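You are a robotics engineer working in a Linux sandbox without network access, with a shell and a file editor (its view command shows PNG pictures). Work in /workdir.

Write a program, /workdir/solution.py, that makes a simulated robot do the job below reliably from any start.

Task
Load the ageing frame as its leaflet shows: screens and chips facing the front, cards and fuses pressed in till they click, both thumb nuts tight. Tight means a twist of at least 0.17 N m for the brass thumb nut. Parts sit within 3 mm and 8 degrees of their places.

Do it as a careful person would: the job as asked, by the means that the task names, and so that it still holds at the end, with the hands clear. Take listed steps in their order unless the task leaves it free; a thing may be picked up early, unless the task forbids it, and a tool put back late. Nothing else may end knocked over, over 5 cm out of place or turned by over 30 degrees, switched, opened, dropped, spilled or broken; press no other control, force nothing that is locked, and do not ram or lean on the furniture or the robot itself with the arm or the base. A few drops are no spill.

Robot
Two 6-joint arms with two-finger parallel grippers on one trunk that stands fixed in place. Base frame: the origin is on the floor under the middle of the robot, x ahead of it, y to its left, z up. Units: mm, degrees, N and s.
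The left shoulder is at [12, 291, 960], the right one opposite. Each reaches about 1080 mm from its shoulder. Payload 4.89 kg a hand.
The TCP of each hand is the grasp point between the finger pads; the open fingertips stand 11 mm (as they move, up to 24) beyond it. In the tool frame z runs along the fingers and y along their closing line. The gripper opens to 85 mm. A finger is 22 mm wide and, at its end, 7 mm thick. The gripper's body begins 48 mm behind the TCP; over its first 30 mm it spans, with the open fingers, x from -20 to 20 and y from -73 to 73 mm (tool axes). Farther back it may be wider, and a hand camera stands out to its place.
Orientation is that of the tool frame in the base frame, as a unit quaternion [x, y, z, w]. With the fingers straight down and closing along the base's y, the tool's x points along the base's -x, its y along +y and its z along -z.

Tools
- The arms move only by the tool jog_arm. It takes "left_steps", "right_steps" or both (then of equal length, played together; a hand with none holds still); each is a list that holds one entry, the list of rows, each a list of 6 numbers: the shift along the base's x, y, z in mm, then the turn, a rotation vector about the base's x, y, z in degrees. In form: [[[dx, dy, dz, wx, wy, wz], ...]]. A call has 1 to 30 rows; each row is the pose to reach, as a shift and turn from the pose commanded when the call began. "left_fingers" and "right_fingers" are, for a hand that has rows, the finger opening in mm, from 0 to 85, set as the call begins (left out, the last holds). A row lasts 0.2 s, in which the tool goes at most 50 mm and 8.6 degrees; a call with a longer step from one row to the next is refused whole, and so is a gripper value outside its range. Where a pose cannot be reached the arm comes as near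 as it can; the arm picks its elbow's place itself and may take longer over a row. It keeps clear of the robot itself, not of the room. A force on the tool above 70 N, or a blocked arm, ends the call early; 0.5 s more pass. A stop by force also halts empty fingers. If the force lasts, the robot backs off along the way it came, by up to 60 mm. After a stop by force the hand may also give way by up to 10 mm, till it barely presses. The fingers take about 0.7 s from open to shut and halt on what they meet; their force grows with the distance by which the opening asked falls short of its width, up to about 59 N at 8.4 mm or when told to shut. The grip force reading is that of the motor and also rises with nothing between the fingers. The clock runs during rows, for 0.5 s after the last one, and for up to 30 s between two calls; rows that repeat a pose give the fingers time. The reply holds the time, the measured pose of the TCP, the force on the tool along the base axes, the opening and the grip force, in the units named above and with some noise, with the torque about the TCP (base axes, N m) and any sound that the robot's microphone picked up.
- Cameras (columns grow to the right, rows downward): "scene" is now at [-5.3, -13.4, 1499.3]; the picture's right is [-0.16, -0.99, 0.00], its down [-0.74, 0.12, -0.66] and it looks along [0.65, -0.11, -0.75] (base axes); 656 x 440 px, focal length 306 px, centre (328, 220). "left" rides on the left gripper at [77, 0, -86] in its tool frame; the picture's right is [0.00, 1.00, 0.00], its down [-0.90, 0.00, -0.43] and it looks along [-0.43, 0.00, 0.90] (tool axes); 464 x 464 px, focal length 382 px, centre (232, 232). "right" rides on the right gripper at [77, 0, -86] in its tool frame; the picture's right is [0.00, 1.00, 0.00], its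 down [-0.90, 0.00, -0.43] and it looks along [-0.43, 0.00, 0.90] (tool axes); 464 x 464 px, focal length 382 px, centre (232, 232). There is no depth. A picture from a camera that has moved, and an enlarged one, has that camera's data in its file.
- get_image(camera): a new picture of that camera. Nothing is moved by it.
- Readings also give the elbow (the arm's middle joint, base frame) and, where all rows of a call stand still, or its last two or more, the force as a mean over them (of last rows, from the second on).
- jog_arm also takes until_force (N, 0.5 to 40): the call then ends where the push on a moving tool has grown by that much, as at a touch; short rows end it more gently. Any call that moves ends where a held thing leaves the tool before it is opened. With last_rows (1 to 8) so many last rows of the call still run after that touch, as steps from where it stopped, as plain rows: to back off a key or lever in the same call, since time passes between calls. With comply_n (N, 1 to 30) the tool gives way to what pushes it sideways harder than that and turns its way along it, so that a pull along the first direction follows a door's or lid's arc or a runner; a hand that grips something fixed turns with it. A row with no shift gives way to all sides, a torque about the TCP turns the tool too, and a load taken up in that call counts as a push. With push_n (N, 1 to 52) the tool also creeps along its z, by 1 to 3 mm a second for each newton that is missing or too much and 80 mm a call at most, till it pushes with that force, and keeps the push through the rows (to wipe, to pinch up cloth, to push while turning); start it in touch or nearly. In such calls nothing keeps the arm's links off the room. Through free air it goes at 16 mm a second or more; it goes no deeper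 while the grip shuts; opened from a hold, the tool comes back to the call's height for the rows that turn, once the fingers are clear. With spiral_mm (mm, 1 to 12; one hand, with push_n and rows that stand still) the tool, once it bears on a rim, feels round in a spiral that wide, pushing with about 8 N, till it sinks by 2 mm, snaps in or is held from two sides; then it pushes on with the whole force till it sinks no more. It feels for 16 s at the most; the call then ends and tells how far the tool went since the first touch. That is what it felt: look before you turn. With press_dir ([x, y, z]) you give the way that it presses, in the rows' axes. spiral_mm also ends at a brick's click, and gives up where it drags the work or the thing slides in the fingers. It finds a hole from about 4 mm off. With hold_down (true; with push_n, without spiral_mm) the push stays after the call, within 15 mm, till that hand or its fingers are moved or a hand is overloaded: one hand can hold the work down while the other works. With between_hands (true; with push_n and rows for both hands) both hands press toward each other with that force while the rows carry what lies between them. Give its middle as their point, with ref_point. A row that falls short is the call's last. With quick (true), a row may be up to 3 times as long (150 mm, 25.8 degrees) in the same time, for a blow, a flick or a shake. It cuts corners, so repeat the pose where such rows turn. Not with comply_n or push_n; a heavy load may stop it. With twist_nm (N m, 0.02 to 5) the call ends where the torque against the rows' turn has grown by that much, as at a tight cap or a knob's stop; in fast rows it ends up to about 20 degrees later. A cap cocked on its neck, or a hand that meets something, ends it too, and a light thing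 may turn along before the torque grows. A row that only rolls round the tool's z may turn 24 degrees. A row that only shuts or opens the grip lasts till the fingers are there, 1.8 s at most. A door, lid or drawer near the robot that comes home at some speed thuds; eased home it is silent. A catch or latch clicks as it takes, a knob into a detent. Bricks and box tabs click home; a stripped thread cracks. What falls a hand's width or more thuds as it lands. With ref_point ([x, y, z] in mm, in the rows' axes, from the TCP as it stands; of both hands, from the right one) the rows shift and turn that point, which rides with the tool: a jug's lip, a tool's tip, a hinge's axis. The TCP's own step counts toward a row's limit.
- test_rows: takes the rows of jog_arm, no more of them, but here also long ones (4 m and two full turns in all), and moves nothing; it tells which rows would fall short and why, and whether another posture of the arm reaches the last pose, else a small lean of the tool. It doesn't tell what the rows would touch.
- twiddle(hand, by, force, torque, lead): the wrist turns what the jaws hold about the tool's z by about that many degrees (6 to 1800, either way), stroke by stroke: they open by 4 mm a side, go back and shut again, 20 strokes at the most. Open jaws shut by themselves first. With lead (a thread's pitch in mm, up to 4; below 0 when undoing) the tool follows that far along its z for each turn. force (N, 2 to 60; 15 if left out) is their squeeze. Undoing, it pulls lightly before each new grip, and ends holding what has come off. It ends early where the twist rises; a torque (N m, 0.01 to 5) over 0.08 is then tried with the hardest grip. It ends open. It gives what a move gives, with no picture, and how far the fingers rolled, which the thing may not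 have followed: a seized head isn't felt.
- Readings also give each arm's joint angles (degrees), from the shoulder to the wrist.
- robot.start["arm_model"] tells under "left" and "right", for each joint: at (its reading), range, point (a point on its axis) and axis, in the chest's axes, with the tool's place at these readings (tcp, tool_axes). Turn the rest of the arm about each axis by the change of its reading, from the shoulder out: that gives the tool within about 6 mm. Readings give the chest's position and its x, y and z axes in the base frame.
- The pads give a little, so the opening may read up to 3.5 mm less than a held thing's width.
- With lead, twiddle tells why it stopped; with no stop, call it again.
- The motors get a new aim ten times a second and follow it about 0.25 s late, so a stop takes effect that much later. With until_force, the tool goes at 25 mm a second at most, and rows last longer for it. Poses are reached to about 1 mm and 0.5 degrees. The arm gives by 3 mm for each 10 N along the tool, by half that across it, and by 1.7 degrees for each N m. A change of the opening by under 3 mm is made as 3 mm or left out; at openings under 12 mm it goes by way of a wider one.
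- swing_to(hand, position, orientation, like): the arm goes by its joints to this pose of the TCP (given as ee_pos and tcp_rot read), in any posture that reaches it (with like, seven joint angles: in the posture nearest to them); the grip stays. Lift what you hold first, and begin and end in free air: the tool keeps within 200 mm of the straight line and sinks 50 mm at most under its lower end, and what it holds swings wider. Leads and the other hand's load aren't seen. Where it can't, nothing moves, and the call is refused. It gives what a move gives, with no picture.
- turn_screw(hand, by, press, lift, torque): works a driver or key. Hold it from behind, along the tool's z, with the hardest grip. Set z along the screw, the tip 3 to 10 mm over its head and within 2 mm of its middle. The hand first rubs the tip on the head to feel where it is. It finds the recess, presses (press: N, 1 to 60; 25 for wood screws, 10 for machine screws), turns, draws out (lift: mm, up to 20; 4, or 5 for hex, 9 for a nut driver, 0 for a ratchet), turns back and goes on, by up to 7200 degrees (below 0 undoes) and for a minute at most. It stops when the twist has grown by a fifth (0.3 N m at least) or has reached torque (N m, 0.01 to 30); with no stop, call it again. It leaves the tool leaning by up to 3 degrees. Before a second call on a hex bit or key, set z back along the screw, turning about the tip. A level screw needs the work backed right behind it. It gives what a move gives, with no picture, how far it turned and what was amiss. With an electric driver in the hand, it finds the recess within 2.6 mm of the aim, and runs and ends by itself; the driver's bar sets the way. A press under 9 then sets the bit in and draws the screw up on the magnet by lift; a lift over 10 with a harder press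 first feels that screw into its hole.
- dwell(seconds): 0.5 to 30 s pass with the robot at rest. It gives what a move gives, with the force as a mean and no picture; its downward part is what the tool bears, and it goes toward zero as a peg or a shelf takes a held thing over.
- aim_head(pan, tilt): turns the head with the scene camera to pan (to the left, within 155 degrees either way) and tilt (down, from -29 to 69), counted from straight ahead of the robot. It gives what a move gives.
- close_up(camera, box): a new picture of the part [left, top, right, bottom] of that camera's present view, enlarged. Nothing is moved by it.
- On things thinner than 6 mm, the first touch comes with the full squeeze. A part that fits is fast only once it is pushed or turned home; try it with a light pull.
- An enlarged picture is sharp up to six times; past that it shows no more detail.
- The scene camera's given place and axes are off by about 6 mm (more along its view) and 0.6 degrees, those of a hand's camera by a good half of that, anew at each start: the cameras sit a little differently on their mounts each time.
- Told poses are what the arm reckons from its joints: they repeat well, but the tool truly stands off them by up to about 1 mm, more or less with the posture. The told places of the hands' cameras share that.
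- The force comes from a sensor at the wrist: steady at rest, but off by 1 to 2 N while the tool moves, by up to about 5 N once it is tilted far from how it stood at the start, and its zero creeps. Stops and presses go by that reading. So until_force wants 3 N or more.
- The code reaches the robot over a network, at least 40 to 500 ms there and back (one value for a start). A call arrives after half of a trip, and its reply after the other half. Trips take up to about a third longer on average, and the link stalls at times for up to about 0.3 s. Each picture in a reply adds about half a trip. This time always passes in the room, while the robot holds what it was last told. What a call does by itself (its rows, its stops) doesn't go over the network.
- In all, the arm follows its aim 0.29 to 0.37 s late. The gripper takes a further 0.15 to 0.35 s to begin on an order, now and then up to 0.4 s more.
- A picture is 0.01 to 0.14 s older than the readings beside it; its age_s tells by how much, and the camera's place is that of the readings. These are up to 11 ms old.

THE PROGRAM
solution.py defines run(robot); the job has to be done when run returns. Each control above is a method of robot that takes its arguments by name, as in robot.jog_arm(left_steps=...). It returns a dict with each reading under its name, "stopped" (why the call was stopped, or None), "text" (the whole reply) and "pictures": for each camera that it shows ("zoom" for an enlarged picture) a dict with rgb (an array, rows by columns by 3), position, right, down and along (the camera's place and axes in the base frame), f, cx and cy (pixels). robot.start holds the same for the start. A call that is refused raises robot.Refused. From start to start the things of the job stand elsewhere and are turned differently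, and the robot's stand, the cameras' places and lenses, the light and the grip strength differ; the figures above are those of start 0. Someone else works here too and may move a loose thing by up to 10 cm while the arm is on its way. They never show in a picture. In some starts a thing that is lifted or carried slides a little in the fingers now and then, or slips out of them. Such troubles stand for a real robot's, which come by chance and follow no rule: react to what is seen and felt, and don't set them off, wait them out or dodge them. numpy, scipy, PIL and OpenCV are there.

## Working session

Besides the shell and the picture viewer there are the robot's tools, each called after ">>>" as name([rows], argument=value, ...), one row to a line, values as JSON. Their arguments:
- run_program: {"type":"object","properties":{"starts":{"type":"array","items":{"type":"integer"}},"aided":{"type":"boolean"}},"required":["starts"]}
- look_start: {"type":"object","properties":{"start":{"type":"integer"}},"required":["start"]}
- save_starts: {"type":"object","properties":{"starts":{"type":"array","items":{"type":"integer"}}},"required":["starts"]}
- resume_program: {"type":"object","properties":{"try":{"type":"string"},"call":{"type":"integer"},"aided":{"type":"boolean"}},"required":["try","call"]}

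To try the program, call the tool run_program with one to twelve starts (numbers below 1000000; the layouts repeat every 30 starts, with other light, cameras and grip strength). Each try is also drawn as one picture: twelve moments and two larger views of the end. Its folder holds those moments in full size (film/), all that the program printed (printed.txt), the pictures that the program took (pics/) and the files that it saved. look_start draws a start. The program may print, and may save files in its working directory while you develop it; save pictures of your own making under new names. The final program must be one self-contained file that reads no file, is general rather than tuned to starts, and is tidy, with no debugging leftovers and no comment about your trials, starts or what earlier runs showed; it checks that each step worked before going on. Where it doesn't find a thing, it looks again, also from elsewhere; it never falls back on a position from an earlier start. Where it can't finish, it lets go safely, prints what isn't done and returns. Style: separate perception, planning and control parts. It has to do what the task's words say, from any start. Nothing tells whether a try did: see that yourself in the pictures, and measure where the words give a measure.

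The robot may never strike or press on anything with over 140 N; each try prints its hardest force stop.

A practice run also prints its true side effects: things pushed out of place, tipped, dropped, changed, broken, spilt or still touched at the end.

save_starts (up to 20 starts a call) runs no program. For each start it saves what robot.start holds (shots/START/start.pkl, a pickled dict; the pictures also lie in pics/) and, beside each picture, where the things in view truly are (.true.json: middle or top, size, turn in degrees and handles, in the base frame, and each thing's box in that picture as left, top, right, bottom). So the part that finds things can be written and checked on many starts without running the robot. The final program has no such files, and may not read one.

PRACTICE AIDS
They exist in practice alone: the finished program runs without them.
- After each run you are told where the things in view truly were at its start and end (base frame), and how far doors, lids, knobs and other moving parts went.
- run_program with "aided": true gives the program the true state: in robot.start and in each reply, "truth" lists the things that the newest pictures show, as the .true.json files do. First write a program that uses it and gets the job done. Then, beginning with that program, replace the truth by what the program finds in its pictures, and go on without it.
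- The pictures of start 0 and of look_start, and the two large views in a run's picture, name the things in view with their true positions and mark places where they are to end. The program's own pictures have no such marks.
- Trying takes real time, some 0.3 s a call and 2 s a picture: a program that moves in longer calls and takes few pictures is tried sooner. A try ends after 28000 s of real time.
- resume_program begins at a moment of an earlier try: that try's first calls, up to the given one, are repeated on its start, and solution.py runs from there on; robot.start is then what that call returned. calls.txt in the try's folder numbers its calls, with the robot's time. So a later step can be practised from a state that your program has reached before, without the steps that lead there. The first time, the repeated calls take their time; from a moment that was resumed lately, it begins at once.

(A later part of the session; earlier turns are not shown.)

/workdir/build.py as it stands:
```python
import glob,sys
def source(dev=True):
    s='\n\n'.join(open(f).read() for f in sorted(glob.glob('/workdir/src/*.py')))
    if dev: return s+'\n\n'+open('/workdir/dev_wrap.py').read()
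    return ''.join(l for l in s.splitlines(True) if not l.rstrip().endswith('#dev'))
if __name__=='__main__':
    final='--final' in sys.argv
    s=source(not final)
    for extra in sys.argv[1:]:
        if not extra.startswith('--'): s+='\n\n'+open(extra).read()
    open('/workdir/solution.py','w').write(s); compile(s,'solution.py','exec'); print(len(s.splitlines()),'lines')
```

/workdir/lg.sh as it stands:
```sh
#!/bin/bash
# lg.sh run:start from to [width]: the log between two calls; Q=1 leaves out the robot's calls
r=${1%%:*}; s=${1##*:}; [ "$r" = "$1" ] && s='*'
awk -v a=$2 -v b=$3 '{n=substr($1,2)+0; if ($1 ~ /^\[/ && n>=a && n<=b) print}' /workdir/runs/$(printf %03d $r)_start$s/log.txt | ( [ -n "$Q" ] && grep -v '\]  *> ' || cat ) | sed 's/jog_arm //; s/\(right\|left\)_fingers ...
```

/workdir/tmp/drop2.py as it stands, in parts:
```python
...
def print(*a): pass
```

```bash
cd /workdir; grep -n "fuse\|snap\|push \|pressed home\|lies at\|contact\|eased" runs/037_start133/log.txt | cut -c1-190 | sed -n 30,120p
```

```text
268:[156 339s] contact [-31.55  23.09   6.96   0.05   0.03  -0.09]
270:[157 342s] push 12 [-31.55  23.09   5.86   0.05   0.03  -0.09]
272:[158 345s] push 26 [-31.25  23.13   3.96  -0.01  -0.12  -0.09]
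273:[159 348s]   > jog_arm r 12 {until_force:40} [ 713.8 -112.   802.2] F [-0.5 -0.5  4.8] M [-0.02  0.09  0.03] w 5.10 g 48.40 heard: snap | stopped in row 11 (right hand): touch
274:[159 348s] push 40 [-31.46  23.06   0.56  -0.01  -0.12   0.01]
275:[159 348s] eased [-31.46  23.06   0.56  -0.01  -0.12   0.01]
281:[164 355s] MOVE fuse 2 seat right ((0, 0, 14), 0, 0, 4, , ) 0.24 from [200.39 -70.78 -23.3    0.     0.     1.01]
283:[166 359s] inspect fuse 0 [200.31 -70.63 -23.31   0.    -0.    -0.28] moved [ 0.05  0.17 -0.   -0.    0.   -1.29] 1.00 144.00
304:[179 384s] contact [11.88 23.29  6.97 -0.15  0.13 -0.14]
306:[180 387s] push 12 [12.09 23.36  6.07 -0.15  0.13 -0.14]
308:[181 390s] push 26 [12.23 23.22  3.77 -0.15  0.13 -0.14]
309:[182 393s]   > jog_arm r 11 {until_force:40} [ 744.8 -142.9  801.8] F [-0.4 -0.5  4.4] M [0.01 0.06 0.04] w 5.10 g 48.10 heard: snap | stopped in row 11 (right hand): touch
310:[182 393s] push 40 [12.46 23.05  0.47 -0.21 -0.02 -0.14]
311:[182 393s] eased [12.46 23.05  0.47 -0.21 -0.02 -0.14]
317:[187 400s] MOVE fuse 3 seat right ((0, 0, 14), 0, 0, 4, , ) 0.24 from [200.24 -36.85 -23.3    0.     0.     0.85]
319:[189 404s] inspect fuse 0 [200.24 -36.72 -23.31  -0.     0.    -0.24] moved [ 0.09  0.09 -0.   -0.    0.   -1.09] 1.00 142.00
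344:[204 432s] contact [55.85 23.16  7.01 -0.19  0.34  0.12]
346:[205 436s] push 12 [55.83 23.07  5.81 -0.1   0.12  0.12]
348:[206 439s] push 26 [56.11 23.07  3.51 -0.1   0.12  0.12]
349:[207 442s]   > jog_arm r 11 {until_force:40} [ 775.9 -173.7  801. ] F [-1.1 -0.1  4.5] M [-0.04 -0.07  0.02] w 5.10 g 47.60 heard: snap | stopped in row 11 (right hand): touch
350:[207 442s] push 40 [56.37 23.4   0.51 -0.02 -0.09  0.12]
351:[207 442s] eased [56.37 23.4   0.51 -0.02 -0.09  0.12]
359:[216 466s] any pose fuse [104.] [1.] (1)
360:[216 466s] facing fuse -3.93 1.00 0.94 ((2.15, 0.00), (1.94, 0.15))
361:[216 466s] study fuse 2 [ 188.5  -131.66  -21.44    2.03  127.03  124.27] 1.00 157.00 (([-0.1  1.1  0.5], 90, 91, (744.00, 749.00)))
362:[216 466s] MOVE fuse 4 (rest, [ 53.25 -38.25   2.6   84.92  35.18  35.18]) right ((0.00, -1.80, 13.00), -90, -60, 3, touch, ) 27.56 from [ 188.5  -131.67  -21.4     2.79  125.99  125.99]
364:[218 479s] facing fuse -2.45 1.00 1.00 ((2.45, 0.00))
365:[218 479s] inspect fuse 2 [ 188.99 -131.97  -21.67    2.72  124.79  127.31] moved [ 0.13 -0.56 -0.27  0.81 -0.81  0.09] 1.00 165.00
393:[234 513s] contact [ 54.02 -38.75   2.21  84.72  35.15  35.25]
396:[236 517s] MOVE fuse 4 (rest, [200.18 -37.02 -23.3    0.     0.   179.99]) right ((0.00, -1.80, 14.50), -90, -35, 3, touch, ) 15.75 from [ 54.02 -38.75   2.6   84.91  35.22  35.22]
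398:[238 529s] facing fuse -1.37 1.00 1.00 ((0.80, -0.57))
399:[238 529s] inspect fuse 0 [ 53.16 -38.4    2.52  84.68  35.6   35.51] moved [-0.36  0.86 -0.08 -0.1   0.1   0.45] 1.00 135.00
426:[254 563s] contact [200.16 -36.63 -23.3   -0.1    0.4  179.99]
430:[256 563s] lies at [ 0.21  0.25 -0.12 -0.25  0.2   0.02]
433:[258 570s] MOVE fuse 4 seat right ((0, 0, 14), 180, 0, 4, , ) 0.26 from [ 200.16  -36.7   -23.42    0.06   -0.51 -179.99]
435:[260 575s] inspect fuse 0 [200.78 -36.81 -23.42  -0.06   0.51 179.58] moved [ 0.36 -0.52 -0.   -0.   -0.   -0.43] 1.00 145.00
462:[276 604s] contact [  99.87   23.14    6.54   -0.23   -0.07 -179.73]
464:[277 608s] push 12 [ 100.08   23.21    5.64   -0.23   -0.07 -179.88]
465:[278 610s]   > jog_arm r 14 {until_force:26} [ 807.2 -205.2  803.1] F [ 2.  -0.1 -2.4] M [ 0.   -0.01  0.01] w 5.10 g 48.50 heard: snap | stopped in row 11 (right hand): touch
466:[278 610s] push 26 [ 100.36   23.31    1.54   -0.07    0.   -179.88]
467:[278 610s] eased [ 100.36   23.31    1.54   -0.07    0.   -179.88]
499:[300 654s] contact [   0.41   63.32   44.68   -0.21   -0.02 -179.96]
503:[302 654s] lies at [-0.2   0.22 -0.12  0.18  0.2   0.12]
532:[322 698s] contact [-133.14   63.26   62.89    0.08    0.15   90.32]
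570:[347 901s] contact [132.87  63.15  58.69  -0.01   0.44  45.16]
608:[371 1110s] contact [ 67.65 -21.11   0.16  -0.14   0.36  -0.  ]
612:[373 1110s] lies at [-0.22  0.12  0.14  0.25  0.19 -0.02]
647:[396 1166s] contact [-67.93 -20.48   0.34  -0.02   0.01   0.08]
651:[398 1166s] lies at [ 0.44  0.33  0.33  0.07 -0.    0.12]
685:[420 1215s] contact [ 68.43 -68.99   0.1    0.15   0.05   0.22]
689:[422 1215s] lies at [ 0.43 -0.33 -0.    0.08 -0.22  0.2 ]
733:[459 1309s] contact [-68.18 -69.02   1.4    0.04   0.22   0.16]
737:[461 1309s] lies at [-0.02 -0.04  1.18 -0.04 -0.02  0.07]
769:[483 1364s] contact [ 59.98 -20.78   6.87  -0.01   0.01   0.06]
773:[485 1364s] lies at [ 0.1   0.11  0.86 -0.11  0.07  0.05]
828:[525 1445s] contact [-238.96 -104.78   -9.66    0.24   -0.23    0.02]
834:[528 1447s] lies at [ 0.23  0.19 14.1   0.04  0.02 -0.03]
866:[548 1489s] contact [-75.54 -20.15  13.86   0.13   0.09   0.26]
873:[552 1492s] lies at [0.22 0.63 0.17 0.07 0.04 0.32]
904:[573 1538s] contact [ 60.39 -68.75  13.6   -0.03   0.11   0.36]
911:[577 1541s] lies at [-0.45  0.18  0.49  0.01  0.21  0.41]
946:[601 1600s] contact [-75.3  -68.95  14.15   0.32   0.15   0.1 ]
953:[605 1604s] lies at [ 0.34 -0.5   0.37  0.22 -0.01  0.05]
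964:[611 1617s] review fuse 1 [ 0.11 -0.08  0.09 -0.02  0.01  0.02] 0.89 18.00
965:[611 1617s] review fuse 2 [ 0.11  0.01  0.09 -0.02  0.02  0.02] 0.89 18.00
966:[611 1617s] review fuse 3 [ 0.12 -0.01  0.1  -0.02  0.    0.02] 0.89 18.00
967:[611 1617s] review fuse 4 [ 0.56 -0.13  0.82  0.04 -0.05  0.17] 0.94 18.00
```

```bash
cd /workdir; Q=1 ./lg.sh 37:133 486 556 170 | grep -v settle | head -70
```

```text
[489 1374s] seated [ 60. -20.65 6.03 0.16 -0.22 0.23] 0.93 ()
[489 1374s] MOVE display 2 seat right ((2, 0, 38), 0, 0, 5.50, , ) 0.52 from [-238.36 -102.78 -23.9 2.21 -0.03 0.06]
[491 1378s] inspect display 0 [-239.03 -104.56 -23.88 0.33 -0.23 0.16] moved [-1.73 -0.78 0.01 -1.47 1.19 0.09] 0.90 145
[498 1392s] take 0.14 2 [ 0.48 -0.21 0.13] [-0.09 0.05 -0.14]
[502 1398s] as taken [-0.05 -0. 0.01 0.13 -0.04 -0.11 0. 0. -0.19 -0.04] 0.26 53 -8.32
[502 1398s] slid [-0.45 -0. 0.31 -0.02 -0.71 -0.06 0. 0. -0.07 -0.01] 0.28 53 -5.29
[502 1398s] in hand [-0.05 -0. 0.01 0.13 -0.04 -0.11 0. 0. -0.19 -0.04] 0.26 53 truth (([ 0.4 0. -14. ], 90, 0, (801, 861)))
[505 1404s] as taken [-0.05 -0. 0.02 0.06 -0.07 -0.13 0. 0. -0.22 -0.09] 0.31 53 -4.91
[505 1404s] slid [-0.53 -0. 0.65 0.02 -0.15 -0.08 0. 0. -0.09 -0.02] 0.34 54 -3.04
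[505 1404s] in hand [-0.05 -0. 0.02 0.06 -0.07 -0.13 0. 0. -0.22 -0.09] 0.31 53 truth (([ 0.2 -0.2 -14.2], 90, 0, (804, 864)))
[508 1409s] as taken [-0.05 -0. 0.02 0.03 -0.05 -0.15 0. 0. -0.23 -0.08] 0.27 54 -7.45
[508 1409s] slid [-0.62 -0. 1.85 -0.05 -0.15 -0.09 0. 0. -0.12 -0.06] 0.41 54 -1.49
[508 1409s] in hand [-0.62 -0. 1.85 -0.05 -0.15 -0.09 0. 0. -0.12 -0.06] 0.41 54 truth (([ 0.4 -0.1 -14.2], 90, 0, (807, 867)))
[512 1417s] as taken [-0.05 -0. -0.01 0.24 -0.02 -0.08 0. 0. -0.14 0.02] 0.26 53 -8.67
[512 1417s] slid [-0.73 -0. -1.56 0.19 0.36 -0.04 0. 0. -0.08 0.03] 0.31 53 -5.42
[512 1417s] in hand [-0.05 -0. -0.01 0.24 -0.02 -0.08 0. 0. -0.14 0.02] 0.26 53 truth (([ 0. 0.4 -13.6], 90, 0, (801, 862)))
[515 1422s] as taken [-0.01 -0. 0.03 -0.09 -0.05 -0.08 0. 0. -0.12 -0.12] 0.34 53 -3.57
[515 1422s] slid [-0.19 -0. 0.99 -0.03 0.03 -0.05 0. 0. -0.04 -0.03] 0.34 54 -2.61
[515 1422s] in hand [-0.01 -0. 0.03 -0.09 -0.05 -0.08 0. 0. -0.12 -0.12] 0.34 53 truth (([ -0.3 0.6 -13.9], 90, 0, (804, 865)))
[519 1429s] as taken [-0.04 -0. -0. 0.2 -0.03 -0.09 0. 0. -0.15 -0. ] 0.25 53 -9.23
[519 1429s] slid [-0.51 -0. 1.06 0.02 -0.4 -0.07 0. 0. -0.09 -0.03] 0.31 54 -5.22
[519 1429s] in hand [-0.51 -0. 1.06 0.02 -0.4 -0.07 0. 0. -0.09 -0.03] 0.31 54 truth (([ 0.2 0.7 -13.3], 90, 0, (801, 862)))
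[523 1438s] as taken [-0.04 -0. -0. 0.11 -0.03 -0.05 0. 0. -0.12 0.01] 0.07 53 -15.94
[523 1438s] slid [-0.75 -0. 0.61 0.07 -1.7 -0.04 0. 0. -0.12 -0.03] 0.21 53 -9.82
[523 1438s] in hand [-0.75 -0. 0.61 0.07 -1.7 -0.04 0. 0. -0.12 -0.03] 0.21 53 truth (([ 0.3 -0.4 -13.3], 91, 1, (747, 808)))
[524 1444s] above [-238.9 -104.5 -4.96 0.39 -0.29 0.02]
[525 1445s] contact [-238.96 -104.78 -9.66 0.24 -0.23 0.02]
[526 1447s] deeper [-239. -104.26 -9.66 0.34 -0.18 0.12]
[528 1447s] as taken [-0.06 -0. -0. 0.18 -0.05 -0.07 0. 0. -0.19 -0.01] 0.16 53 -13.72
[528 1447s] slid [-0.64 -0. -0.39 0.11 -1.25 -0.03 0. 0. -0.08 0.01] 0.21 53 -8.72
[528 1447s] in hand [-0.64 -0. -0.39 0.11 -1.25 -0.03 0. 0. -0.08 0.01] 0.21 53 truth (([ -0.1 0.2 -13.9], 91, 0, (744, 804)))
[528 1447s] lies at [ 0.23 0.19 14.1 0.04 0.02 -0.03]
[530 1454s] MISHAP display 2 it didn't go in
[530 1454s] MOVE display 2 seat right ((2, 0, 38), 0, 0, 5.50, , ) 0.57 from [-238.68 -68.33 -23.86 2.77 -0.03 0.08]
[532 1457s] inspect display 0 [-238.84 -70.21 -23.86 0.6 -0.26 0.15] moved [-1.44 -1.21 0.01 -1.7 1.37 0.07] 0.88 145
[539 1470s] take 0.28 2 [-0.05 0.29 0.38] [-0.11 0.03 0.12]
[543 1476s] as taken [-0.02 0. -0.06 0.13 0.07 0.01 0. 0. 0.08 0.19] 0.93 53 27.24
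[543 1476s] slid [ 0.06 0. -0.51 0.15 0.14 -0.01 0. 0. 0.02 0.02] 0.94 53 29.15
[543 1476s] in hand [-0.02 0. -0.06 0.13 0.07 0.01 0. 0. 0.08 0.19] 0.93 53 truth (([-1. 0.5 0.7], 90, 0, (816, 876)))
[546 1484s] above [-76.29 -20.77 47.76 0.24 0.13 0.37]
[548 1489s] contact [-75.54 -20.15 13.86 0.13 0.09 0.26]
[550 1492s] opening {} [-76.36 -20.27 6.16 0.24 0.13 0.26]
[552 1492s] as taken [-0.04 -0. -0.01 0.21 -0.05 -0.06 0. 0. -0.12 0.02] 0.92 39 19.41
[552 1492s] slid [-0.26 -0. -0.42 0. -0.81 -0.03 0. 0. -0.03 0.01] 0.92 39 20.10
[552 1492s] in hand [-0.04 -0. -0.01 0.21 -0.05 -0.06 0. 0. -0.12 0.02] 0.92 39 truth (([-1. 0.5 0.3], 90, 0, (774, 834)))
[552 1492s] lies at [0.22 0.63 0.17 0.07 0.04 0.32]
[556 1502s] seated [-76.58 -21.34 4.49 1.19 0.38 0.01] 1 ()
[556 1502s] MOVE display 3 seat right ((2, 0, 38), 0, 0, 5.50, , ) 0.58 from [-238.67 -33.9 -23.83 3.27 -0.03 -0.03]
```

```bash
cd /workdir; grep -n "MISHAP" runs/037_*/log.txt | cut -c1-160
```

```text
runs/037_start132/log.txt:439:[260 507s] MISHAP fuse 4 it doesn't sit right
runs/037_start132/log.txt:608:[349 676s] MISHAP fuse 4 it didn't go in
runs/037_start133/log.txt:837:[530 1454s] MISHAP display 2 it didn't go in
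runs/037_start135/log.txt:445:[263 558s] MISHAP fuse 4 the grip doesn't suit
runs/037_start135/log.txt:600:[362 912s] MISHAP thumb nut 2 the fingers didn't get hold of it
runs/037_start136/log.txt:221:[123 286s] MISHAP driver card 4 the grip doesn't suit
runs/037_start138/log.txt:473:[289 697s] MISHAP thumb nut 2 it slipped out of the fingers
runs/037_start140/log.txt:512:[316 610s] MISHAP thumb nut 1 it doesn't lie as it was last seen
runs/037_start141/log.txt:215:[120 262s] MISHAP driver card 3 it doesn't lie as it was last seen
runs/037_start141/log.txt:296:[170 361s] MISHAP driver card 4 it doesn't lie as it was last seen
```

```bash
cd /workdir; Q=1 ./lg.sh 37:132 212 420 150 | grep -v "settle\|as taken\|slid \|frame as seen\|above" | head -110
```

```text
[213 415s] seated [56.76 23.26 0.61 -0. -0.02 0. ] 1 (([56.77 24.23 11.07], (769, 788), -45, 0))
[213 415s] MOVE fuse 4 seat right ((0, 0, 14), 0, 0, 4, , ) 0.22 from [200.62 -36.92 -23.3 0. 0. 1.08]
[215 418s] inspect fuse 0 [200.17 -36.74 -23.31 0. 0. -0.22] moved [-0.2 0.45 -0. 0. -0. -1.3 ] 1 142
[222 431s] take -0.12 5.30 [ 0.2 0. -0.02] [ 0.02 0.36 -0.02]
[226 436s] in hand [-0.09 -0. -0.08 -0. -0.02 0. 0. -0.01 -0.01 0.02] 1 21 truth (([-0. 0.8 0.7], 0, 0, (784, 803)))
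[230 445s] contact [99.35 23.51 7.27 0.15 0.28 -0.09]
[231 448s] push 12 [99.62 23.46 5.87 0.2 0.17 0.02]
[232 451s] push 26 [100.08 23.3 4.67 0.05 0.24 -0.13]
[233 454s] push 40 [100.09 23.35 4.57 0. 0.34 -0.13]
[233 454s] eased [100.09 23.35 4.57 0. 0.34 -0.13]
[236 455s] in hand [-0.01 -0. -1. 0. -0.28 -0. 0. -0. 0.01 -0.01] 1 21 truth (([0.2 0.2 1.3], 0, 0, (783, 802)))
[241 465s] contact [99.79 23.29 8.88 0.15 -0. 0.12]
[242 468s] push 12 [99.85 23.46 7.08 0.2 -0.11 0.12]
[243 471s] push 26 [99.95 23.43 5.78 0.64 -0.29 0.12]
[244 473s] push 40 [100.26 23.44 4.48 -0.08 -0.35 0.12]
[244 473s] eased [100.26 23.44 4.48 -0.08 -0.35 0.12]
[246 473s] in hand [ 0.14 0. 0.1 0. 0.01 -0. -0. 0.02 0.01 -0.02] 1 21 truth (([-0.3 0.1 0.1], 0, 0, (772, 791)))
[246 473s] lies at [ 0.12 0.23 3.98 -0.29 -0.18 0.12]
[251 484s] seated [100.45 23.28 2.42 -0.07 0.55 0.03] 1 (([99.91 23.56 14.07], (772, 792), -45, 0))
[259 505s] pressed home False 2.87
[260 507s] MISHAP fuse 4 it doesn't sit right
[260 507s] MOVE fuse 4 seat right ((0, 0, 14), 180, 0, 4, , ) 1.53 from [100.45 23.28 2.42 -0.07 0.55 0.03]
[262 512s] inspect fuse 0 [102.06 23.26 2.41 -0.08 0.55 -0.24] moved [ 1.12 -1.15 -0.01 -0. 0.01 -0.28] 1 143
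[269 524s] take -0.53 5.30 [-0.29 0.04 -0.43] [-0.26 -0.1 -0.15]
[273 533s] in hand [-0.01 -0. -0.01 -0. -0. 0. 0. 0. -0.01 0.02] 1 21 truth (([-0.2 -0.7 1.5], 10, 0, (783, 805)))
[277 542s] contact [ 99.59 23.46 6.02 -0.5 -0.27 -179.98]
[278 544s] push 12 [ 99.84 23.29 4.82 -0.21 0.43 -179.98]
[279 547s] push 26 [ 99.87 23.35 4.62 -0.63 0.19 179.91]
[280 550s] push 40 [ 99.84 23.36 4.62 0.73 0.04 -179.98]
[280 550s] eased [ 99.84 23.36 4.62 0.73 0.04 -179.98]
[283 551s] in hand [-0.11 -0. -0.08 -0. -0.02 0. 0. -0.01 -0. 0. ] 1 21 truth (([-0.2 -0.3 1.5], 10, 0, (782, 804)))
[288 561s] contact [ 99.5 23.34 6.9 0.13 0.17 -179.88]
[289 564s] push 12 [ 99.6 23.45 6.4 0.39 0.48 -179.88]
[290 567s] push 26 [ 99.74 23.45 4.8 0.39 0.48 -179.88]
[291 570s] push 40 [ 99.69 23.46 4.7 0.46 0.31 -179.88]
[291 570s] eased [ 99.69 23.46 4.7 0.46 0.31 -179.88]
[294 571s] in hand [ 0.07 0. 0.04 -0. 0.01 0. -0. 0.01 0.01 -0.01] 1 21 truth (([-0.2 -0.3 0.6], 10, 0, (781, 803)))
[299 580s] contact [ 99.52 23.36 6.35 -0.22 0.04 -179.88]
[300 583s] push 12 [ 99.52 23.36 6.35 -0.22 0.04 -179.88]
[301 586s] push 26 [ 99.73 23.48 4.76 0.55 0.55 -179.88]
[302 588s] push 40 [ 99.68 23.39 4.75 0.02 -0.06 -179.88]
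[302 588s] eased [ 99.68 23.39 4.75 0.02 -0.06 -179.88]
[305 590s] in hand [-0.11 -0. -0.08 -0. -0.02 0. 0. -0.01 -0.01 0.02] 1 21 truth (([-0.2 -0.3 0.9], 10, 0, (781, 803)))
[310 600s] contact [100.26 23.1 5.43 0.02 -0.11 179.91]
[311 603s] push 12 [ 100.31 23.09 5.33 -0.09 0.27 -179.99]
[312 606s] push 26 [ 99.69 23.58 4.84 0.34 0.65 -179.98]
[313 608s] push 40 [ 99.67 23.59 4.83 -0.09 0.27 -179.99]
[313 608s] eased [ 99.67 23.59 4.83 -0.09 0.27 -179.99]
[316 610s] in hand [-0.13 -0. -0.09 0. -0.03 -0. 0. -0.02 0. -0.01] 1 21 truth (([-0. -0.6 0.9], 10, 0, (781, 803)))
[320 618s] contact [ 99.65 23.44 7.33 -0.08 -0.13 -179.88]
[321 621s] push 12 [ 99.72 23.37 6.33 -0.08 -0.13 -179.88]
[322 624s] push 26 [ 99.92 23.48 4.73 0.66 -0.02 -179.98]
[323 627s] push 40 [ 99.81 23.58 4.73 0.35 0.25 -179.98]
[323 627s] eased [ 99.81 23.58 4.73 0.35 0.25 -179.98]
[326 628s] in hand [-0.01 -0. -0.01 -0. 0. 0. 0. -0. -0.01 0.01] 1 21 truth (([-0.3 -0.2 0.7], 10, 0, (781, 803)))
[331 639s] contact [ 99.81 23.29 4.93 -0.32 0.15 179.86]
[332 642s] push 12 [ 99.74 23.36 4.93 -0.32 0.15 179.86]
[333 644s] push 26 [ 99.76 23.3 4.94 -0.39 0.32 179.86]
[334 647s] push 40 [ 99.7 23.41 4.83 -0.22 0.39 179.86]
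[334 647s] eased [ 99.7 23.41 4.83 -0.22 0.39 179.86]
[338 656s] in hand [ 0.07 0. 0.04 0.01 0.01 -0. -0. 0.01 -0.01 0.01] 0.95 21 truth (([0.2 0.6 0.9], 10, 0, (784, 806)))
[342 665s] contact [102.68 23.44 7.2 -0.09 0.37 0.02]
[344 668s] opening {} [102.89 23.51 6.4 -0.09 0.37 0.02]
[345 670s] deeper [102.96 23.58 6.4 -0.09 0.37 0.02]
[347 670s] in hand [-0.06 0. -0.06 0. -0.02 0. -0. -0.01 -0.01 0.02] 1 21 truth (([-0.3 -0. 1.1], 10, 0, (774, 796)))
[347 670s] lies at [ 0.82 -0.36 4.05 -0.13 -0.11 0.26]
[349 676s] MISHAP fuse 4 it didn't go in
[354 688s] any pose fuse [101.] [1.] (1)
[354 688s] facing fuse -7.03 1 1 ((0, -4.11), (0, -2.92))
[354 688s] study fuse 2 [100.92 22.96 6.46 -1.23 9.62 -0.25] 1 168 (([0. 0.4 1.2], 10, 10, (774, 796)))
[354 688s] MOVE fuse 4 seat right ((0, 0, 14), 90, 0, 3, , ) 4.02 from [100.92 22.96 6.46 -1.23 9.62 -0.25]
[356 691s] inspect fuse 2 [100.85 23.01 6.45 -1.22 9.63 -0.19] moved [-0.01 0.09 -0. 0.01 -0.01 0.06] 1 146
[356 691s] together [-0. 0.1 0.09 0.32 -0.14 0.04] 1 314
[363 705s] take 0.01 18.90 [ 0.38 -0.05 0.01] [ 0.1 -0.11 0.07]
[367 708s] in hand [-0.16 -0. -0.11 -0.01 -0.02 0. 0. -0.02 0. 0. ] 1 24 truth (([-0.4 0.7 1. ], 1, 0, (784, 804)))
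[370 716s] contact [100.22 23.23 7.17 -0.07 -0.16 0.07]
[371 719s] push 12 [100.12 22.83 6.07 0.1 -0.35 0.07]
[372 722s] push 26 [100.2 23.15 4.47 0.16 -0.5 -0.03]
[373 725s] push 40 [100.73 23.27 0.78 0.01 -0.56 -0.03]
[373 725s] eased [100.73 23.27 0.78 0.01 -0.56 -0.03]
[377 730s] seated [100.45 23.19 0.43 0.05 -0.03 0.01] 1 (([100.61 24.27 11.07], (769, 789), -45, 1))
[377 730s] MOVE clamp bar seat right ((0, 0, 1), 180, 0, 5, , ) 0.31 from [ -1.35 140.14 -28. 0. 0. 172.26]
[379 735s] inspect clamp bar 0 [ -0.09 140.49 -27.99 -0.01 0. 172.32] moved [ 1.13 -0.64 0.01 -0. -0. 0.06] 0.86 108
[386 748s] take -0.53 16.10 [ 0.29 0.58 -0.33] [-0.1 0.05 0.26]
[390 753s] in hand [-0.07 -0. -0.02 0.02 0.28 -0.03 0.07 0. -0.14 0.1 ] 0.99 65 truth (([-0.1 -0.3 0.4], 0, 0, (837, 845)))
[395 767s] contact [ 0.01 63.07 44.92 0.11 0.06 179.9 ]
[397 767s] in hand [-0. -0. 0.06 0.01 0.05 -0.1 0.12 0. -0.12 -0.16] 0.99 65 truth (([-0.2 -0.7 0.2], 0, 0, (813, 821)))
[397 767s] lies at [-0.16 -0.17 0.36 0.06 0.12 0. ]
[401 777s] seated [ -0.01 62.95 44.48 0.08 -0.07 179.86] 1 (([ 0.17 63.79 49.07], (813, 821), -45, 0))
[401 777s] MOVE thumb nut 1 seat right ((0, 0, 4.50), 0, 0, 5, , ) 0.07 from [ 57.44 -167.3 -28. 0. 0. 44.53]
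[403 782s] inspect thumb nut 0 [ 56.92 -166.4 -27.98 -0. 0. 44.19] moved [ 0.28 1. 0.02 -0. 0. -0.34] 0.97 160
[410 794s] take -0.35 23.90 [-0.51 -0.39 -0.44] [ 0. 0.23 -0.06]
[414 801s] in hand [ 0.85 -0. -0.56 0.01 0.09 0. 0.23 0.01 0.02 0.12] 0.98 135 truth ()
[417 810s] contact [-133.12 62.9 59.46 -0. -0.02 44.81]
[418 874s] twiddle None 3.60 [-132.71 63.42 57.07 0.81 0.51 -85.16]
[419 936s] twiddle None 1.10 [-132.67 63.44 54.66 -0.24 0.76 -85.42]
[420 972s] twiddle the twist at the wrist rose to the torque asked for 0.39 [-133.06 63.32 54.16 0.14 0.69 73.64]
```

```bash
cd /workdir; ./lg.sh 37:132 227 260 200 | grep "> " | cut -c1-200; grep -n "def shove" -A22 src/70_control.py
```

```text
[227 440s] > r 3 {} [ 770.5 -241. 816.3] F [0.1 0.3 0.1] M [-0.04 0.02 0.01] w 5.30 g 68.50 
[228 442s] > r 3 {} [ 770.4 -240.5 816.1] F [ 0.3 0.1 -0.2] M [0.01 0.07 0. ] w 5.30 g 67.90 
[229 443s] > r 2 {until_force:4} [ 770.4 -240.6 811.1] F [ 0.2 0. -0.4] M [0. 0.04 0.03] w 5.30 g 67.90 
[230 445s] > r 13 {until_force:4} [ 770.7 -239.9 808.6] F [ 0.8 -0.2 0.1] M [0.01 0.05 0.02] w 5.30 g 68.40 stopped in row 6 (right hand): touch
[231 448s] > r 23 {until_force:12} [ 770.8 -240.1 807.2] F [ 2.1 -0.5 -0.7] M [0.1 0.12 0.02] w 5.30 g 68 stopped in row 12 (right hand): touch
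[232 451s] > r 14 {until_force:26} [ 771.1 -240.5 806. ] F [-0.8 0.1 3.3] M [-0.06 0.06 0.01] w 5.30 g 67.80 stopped in row 11 (right hand): touch
[233 454s] > r 12 {until_force:40} [ 771.2 -240.5 805.9] F [ 0.4 -0.7 2.3] M [0.1 0.14 0.01] w 5.30 g 67.70 stopped in row 10 (right hand): touch
[234 455s] > r 4 {} [ 769.9 -240.2 814.6] F [ 1.5 0. -0.4] M [-0.01 0.22 0. ] w 5.30 g 67.80 
[237 459s] > r 3 {} [ 770.2 -241.2 816.2] F [ 0.6 -0.1 -1.3] M [0.02 0.08 0.01] w 5.30 g 68.20 
[238 461s] > r 3 {} [ 769.8 -241. 815.9] F [ 1.2 0.1 -0.4] M [0. 0.17 0. ] w 5.30 g 68 
[239 462s] > r 3 {} [ 769.8 -241.4 815.7] F [ 1.2 -0.5 -1. ] M [0.07 0.18 0. ] w 5.30 g 68 
[240 463s] > r 2 {until_force:4} [ 769.8 -241. 809.7] F [ 0.5 -0.6 0.2] M [ 0.1 0.07 -0.01] w 5.30 g 68.40 
[241 465s] > r 12 {until_force:4} [ 770.8 -240.3 809.2] F [ 0.9 0.5 -0.8] M [-0.01 0.07 0. ] w 5.30 g 68.30 stopped in row 3 (right hand): touch
[242 468s] > r 25 {until_force:12} [ 770.9 -240.2 807.4] F [ 1.2 0.3 -0.5] M [ 0.02 0.05 -0.02] w 5.30 g 67.80 stopped in row 13 (right hand): touch
[243 471s] > r 15 {until_force:26} [ 770.7 -240.4 806.1] F [ 0.3 -0.3 2.7] M [0.08 0.15 0. ] w 5.30 g 68.10 stopped in row 11 (right hand): touch
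[244 473s] > r 12 {until_force:40} [ 771.2 -240.3 804.8] F [ 2.3 0. -0.2] M [0.05 0.09 0. ] w 5.30 g 68.20 stopped in row 10 (right hand): touch
[247 478s] > r 1 {f:13} [ 770. -241.4 804.7] F [ 0.7 0.2 -0.3] M [-0.01 0.11 0.01] w 12.90 g 0 
[248 480s] > r 6 {} [ 770. -241.3 829.9] F [ 0.7 -0.5 -0.8] M [0.09 0.09 0. ] w 12.90 g 0 
[249 481s] > r 2 {} [ 769.8 -241.2 842.1] F [ 0. 0.1 -1.2] M [-0.03 0.01 -0.01] w 12.90 g 0.10 
[250 484s] > r 4 {f:85} [ 770.9 -240.1 856.8] F [ 0.8 -0.1 -0.3] M [ 0.02 0.12 -0.02] w 84.90 g 0.10 
[252 489s] > r 17 {f:0} [ 771.5 -240.7 833. ] F [ 0.6 0.3 -0.2] M [-0.04 0.09 0.01] w 0 g 56.70 
[253 491s] > r 3 {} [ 771.8 -241.2 829.3] F [ 1.5 0.2 -0.7] M [-0.01 0.22 0. ] w 0 g 56.70 
[254 492s] > r 3 {} [ 771.5 -240.8 828.4] F [ 0. 0.3 -0.2] M [-0.02 0.02 0. ] w 0 g 56.50 
[255 494s] > r 3 {} [ 771.3 -241.1 828.9] F [ 1.1 0.1 -0.5] M [0. 0.18 0. ] w 0 g 57 
[256 496s] > r 13 {until_force:5} [ 771.9 -240.8 815.4] F [ 0.6 -0.3 0.8] M [ 0.04 0.12 -0.01] w 0 g 56.90 stopped in row 12 (right hand): touch
[257 499s] > r 14 {until_force:26} [ 772.4 -240.4 815.5] F [-0.1 -0.3 2.5] M [ 0.03 0.09 -0.01] w 0 g 60.80 stopped in row 10 (right hand): touch
[258 502s] > r 12 {until_force:40} [ 775.5 -241.7 814.4] F [-0.1 -0.6 4. ] M [0.02 0.05 0. ] w 0 g 56.40 stopped in row 11 (right hand): touch
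[259 505s] > r 12 {until_force:40} [ 776.3 -241.8 814.3] F [ 0.8 -0.7 4.6] M [-0.01 0.07 0. ] w 0 g 56.90 stopped in row 10 (right hand): touch
[260 507s] > r 6 {} [ 775.8 -241.8 837.6] F [ 0.4 -0.1 -0.7] M [ 0.02 0.06 -0.01] w 0 g 56.10 
104:    def shove(self, force, travel):
105-        """Pushes straight down till the force is reached, on something that may give by so much.
106-
107-        The arm gives more along the tool than across it, so its aim leans a little the way of the tool.
108-        """
109-        along = self.pose[:3, 2]
110-        way = -Z - 0.5 * along * along[2]
111-        self.feel(shift(*way / -way[2] * (max(travel, 0) + force / 2 + 4)) @ self.pose, force, force / 16)
112-
113-    def press(self, force, **options):
114-        """Pushes straight down with a force. The push stays till ease is called."""
115-        self.play([self.pose] * 4, push_n=force, press_dir=[0, 0, -1], **options)
116-
117-    def ease(self):
118-        """Takes a push back."""
119-        for _ in range(3):
120-            if self.reading("ft_force")[2] > 5.0:
121-                self.press(2)
122-
123-    def twiddle(self, by, torque, lead):
124-        return self.link.call("twiddle", hand=self.side, by=by, force=20, torque=torque, lead=lead)
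125-
126-    def set_fingers(self, opening):
```

```bash
cd /workdir; for r in 037 031; do for d in runs/${r}_*; do echo -n "$d: "; grep "heard: snap" $d/log.txt | sed 's/.*until_force:\([0-9]*\).*/\1/' | cut -c1-12 | tr '\n' ' '; echo " | push40 without snap: $(grep -A0 'until_force:40' $d/log.txt | grep -vc snap)"; done; done
```

```text
runs/037_start131: 12 40 26 26 12 40 40 26 40  | push40 without snap: 5
runs/037_start132: 12 12 12 12 12 40 40 40 40  | push40 without snap: 22
runs/037_start133: 26 26 12 12 12 40 40 40 26  | push40 without snap: 2
runs/037_start134: 26 12 12 26 12 40 40 40 26  | push40 without snap: 4
runs/037_start135: 12 26 12 26 12 26 40 40 26  | push40 without snap: 5
runs/037_start136: 12 12 12 26 26 40 40 40 40  | push40 without snap: 3
runs/037_start137: 26 12 26 12 12 40 40 40 40  | push40 without snap: 3
runs/037_start138: 12 4 12 12 26 40 40 40 26  | push40 without snap: 2
runs/037_start139: 12 12 26 12 26 26 26 40 26  | push40 without snap: 0
runs/037_start140: 4 26 26 12 12 26 26 40 40  | push40 without snap: 3
runs/037_start141: 26 26 12 12 26 40 26 26 26  | push40 without snap: 2
runs/037_start154: 12 12 12 12 12 40 26 40 40  | push40 without snap: 12
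runs/031_start102: 12 12 26 12 12 26 26 40 40  | push40 without snap: 3
runs/031_start103: 12 12 12 12 12 26 40 40 26  | push40 without snap: 3
runs/031_start104: 26 12 12 12 12 40 40 40 40  | push40 without snap: 5
runs/031_start105: 12 12 26 12 12 40 40 40 26  | push40 without snap: 2
runs/031_start106: 12 26 26 12 12 40 26 40 40  | push40 without snap: 12
runs/031_start107: 12 12 12 26 12 40 40 40 40  | push40 without snap: 3
runs/031_start108: 12 26 12 12 26 40 40 40 26  | push40 without snap: 2
runs/031_start109: 26 26 12 12 40 26 26 40 26  | push40 without snap: 5
runs/031_start110: 12 26 26 12 12 26 40 40 40  | push40 without snap: 2
runs/031_start111: 12 12 26 26 12 26 40 40 40  | push40 without snap: 6
runs/031_start120: 12 12 26 12 12 40 26 40 40  | push40 without snap: 2
runs/031_start63: 26 26 12 12 26 40 40 26 26  | push40 without snap: 3
```

```bash
cd /workdir; python3 build.py --final; python3 -c "import solution; print('import ok')"; awk 'length($0)>120' solution.py | wc -l; grep -n "#" solution.py | cut -c1-130; echo ---; grep -n -i "trial\|earlier\|\btry\b\|\bruns\?\b\|open(\|pickle\|\.save\|debug\|print(" solution.py | cut -c1-150; sed -n 1,40p solution.py; md5sum solution.py
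```

```text
2541 lines
import ok
0
15:# ======================================================================================================
16:# Geometry
17:# ======================================================================================================
206:# ======================================================================================================
207:# The kit and the gripper
208:# ======================================================================================================
209:# A part's origin is the middle of its underside as it stands in the frame: x to the right, y to the back.
210:# The frame's origin is the middle of its top face.
313:# The piece of rack that a card or a display stands in, in the part's frame.
373:# ======================================================================================================
374:# Perception
375:# ======================================================================================================
1264:# ======================================================================================================
1265:# Planning
1266:# ======================================================================================================
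1422:# Further grips for parts that have fallen over.
1782:# ======================================================================================================
1783:# Control
1784:# ======================================================================================================
2476:# ======================================================================================================
2477:# The job
2478:# ======================================================================================================
---
612:        def misses(trial):
613:            moved = pose_at(trial)
615:                (np.sum(view.project(carry(moved, own), camera(trial, view) if camera else None) * normals, 1)
1802:        try:
1842:        """Runs through poses, one row each, and gives the last reply."""
1857:        """Runs through poses in free air. Tells whether it arrived."""
1870:        The arm skips or rounds very short steps, so it takes a run-up; and it stops with some scatter, so that later
2190:                print(f"{seat.name}: it is out of place")
2209:    def run(self):
2213:        try:
2393:        """Runs a nut down its stud. Tells whether it is tight; if it isn't, it is in the fingers again."""
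2509:        try:
2512:                Trip(self.station, move).run()
2514:            print(f"{seat.name}: {mishap}")
2523:    def run(self):
2524:        try:
2534:def run(robot):
2536:    try:
2537:        job.run()
2539:        print(f"Stopped: {trouble}")
2541:    print("Not done: " + ", ".join(undone) if undone else "The frame is loaded.")
"""Loads the ageing frame as its leaflet shows: cards, fuses, clamp bar, thumb nuts, cradles, displays.

Parts of this file: geometry, the kit's dimensions, perception, planning, control, and the job's steps.
Units are mm, degrees and N. A pose is a 4 x 4 matrix.
"""
import itertools
import re

import cv2
import numpy as np
from scipy import ndimage
from scipy.spatial import KDTree
from scipy.spatial.transform import Rotation

# ======================================================================================================
# Geometry
# ======================================================================================================

X, Y, Z = np.eye(3)


def turn(rotvec):
    """Pose that turns by a rotation vector."""
    result = np.eye(4)
    result[:3, :3] = Rotation.from_rotvec(np.radians(rotvec)).as_matrix()
    return result


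def shift(x=0.0, y=0.0, z=0.0):
    result = np.eye(4)
    result[:3, 3] = x, y, z
    return result


def placed(position, yaw=0.0):
    """Upright pose at a position."""
    return shift(*position) @ turn(Z * yaw)


def nudge(six):
f17661eadaafdb80eb1f254a61e9fcff  solution.py
```

```bash
cd /workdir; cat src/80_job.py | grep -v "#dev"
```

```text
# ======================================================================================================
# The job
# ======================================================================================================

class Job:
    MOVES_PER_SEAT = 24

    def __init__(self, robot):
        self.station = Station(robot)
        self.seats = leaflet_steps()

    def next_move(self, seat):
        """Plans the next move for a seat, after a new look at the bench if a part is missing or nothing suits."""
        station = self.station
        for second_look in (False, True):
            if second_look:
                station.bench.forget(seat.kind)
            if second_look or (station.bench.missing() and not station.bench.surveyed):
                station.survey()
            move = station.planner.plan(seat)
            for thing in [move.thing] if move else station.bench.loose(seat.kind):
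                if thing.doubtful:
                    station.study(thing)
                    return None
            if move:
                return move
        raise Trouble(f"no part for {seat.name} was found within reach")

    def work_on(self, seat):
        """Makes one move for a seat. Where things keep going wrong, it looks the frame and the bench over again."""
        seat.moves += 1
        if seat.moves > self.MOVES_PER_SEAT:
            raise Trouble(f"{seat.name} couldn't be fitted")
        try:
            move = self.next_move(seat)
            if move:
                Trip(self.station, move).run()
        except Mishap as mishap:
            print(f"{seat.name}: {mishap}")
            seat.mishaps += 1
            if seat.mishaps % 3 == 0:
                self.station.review(self.seats)
                self.station.survey()

    def undone(self):
        return [seat for seat in self.seats if not seat.thing]

    def run(self):
        try:
            self.station.set_up()
            while self.undone():
                self.work_on(self.undone()[0])
                if not self.undone():
                    self.station.review(self.seats)
        finally:
            self.station.park(self.station.arms)


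def run(robot):
    job = Job(robot)
    try:
        job.run()
    except (Trouble, Mishap) as trouble:
        print(f"Stopped: {trouble}")
    undone = [seat.name for seat in job.undone()]
    print("Not done: " + ", ".join(undone) if undone else "The frame is loaded.")
```

```bash
cd /workdir; cp solution.py tmp/final_v1.py
```

```text
(no output)
```

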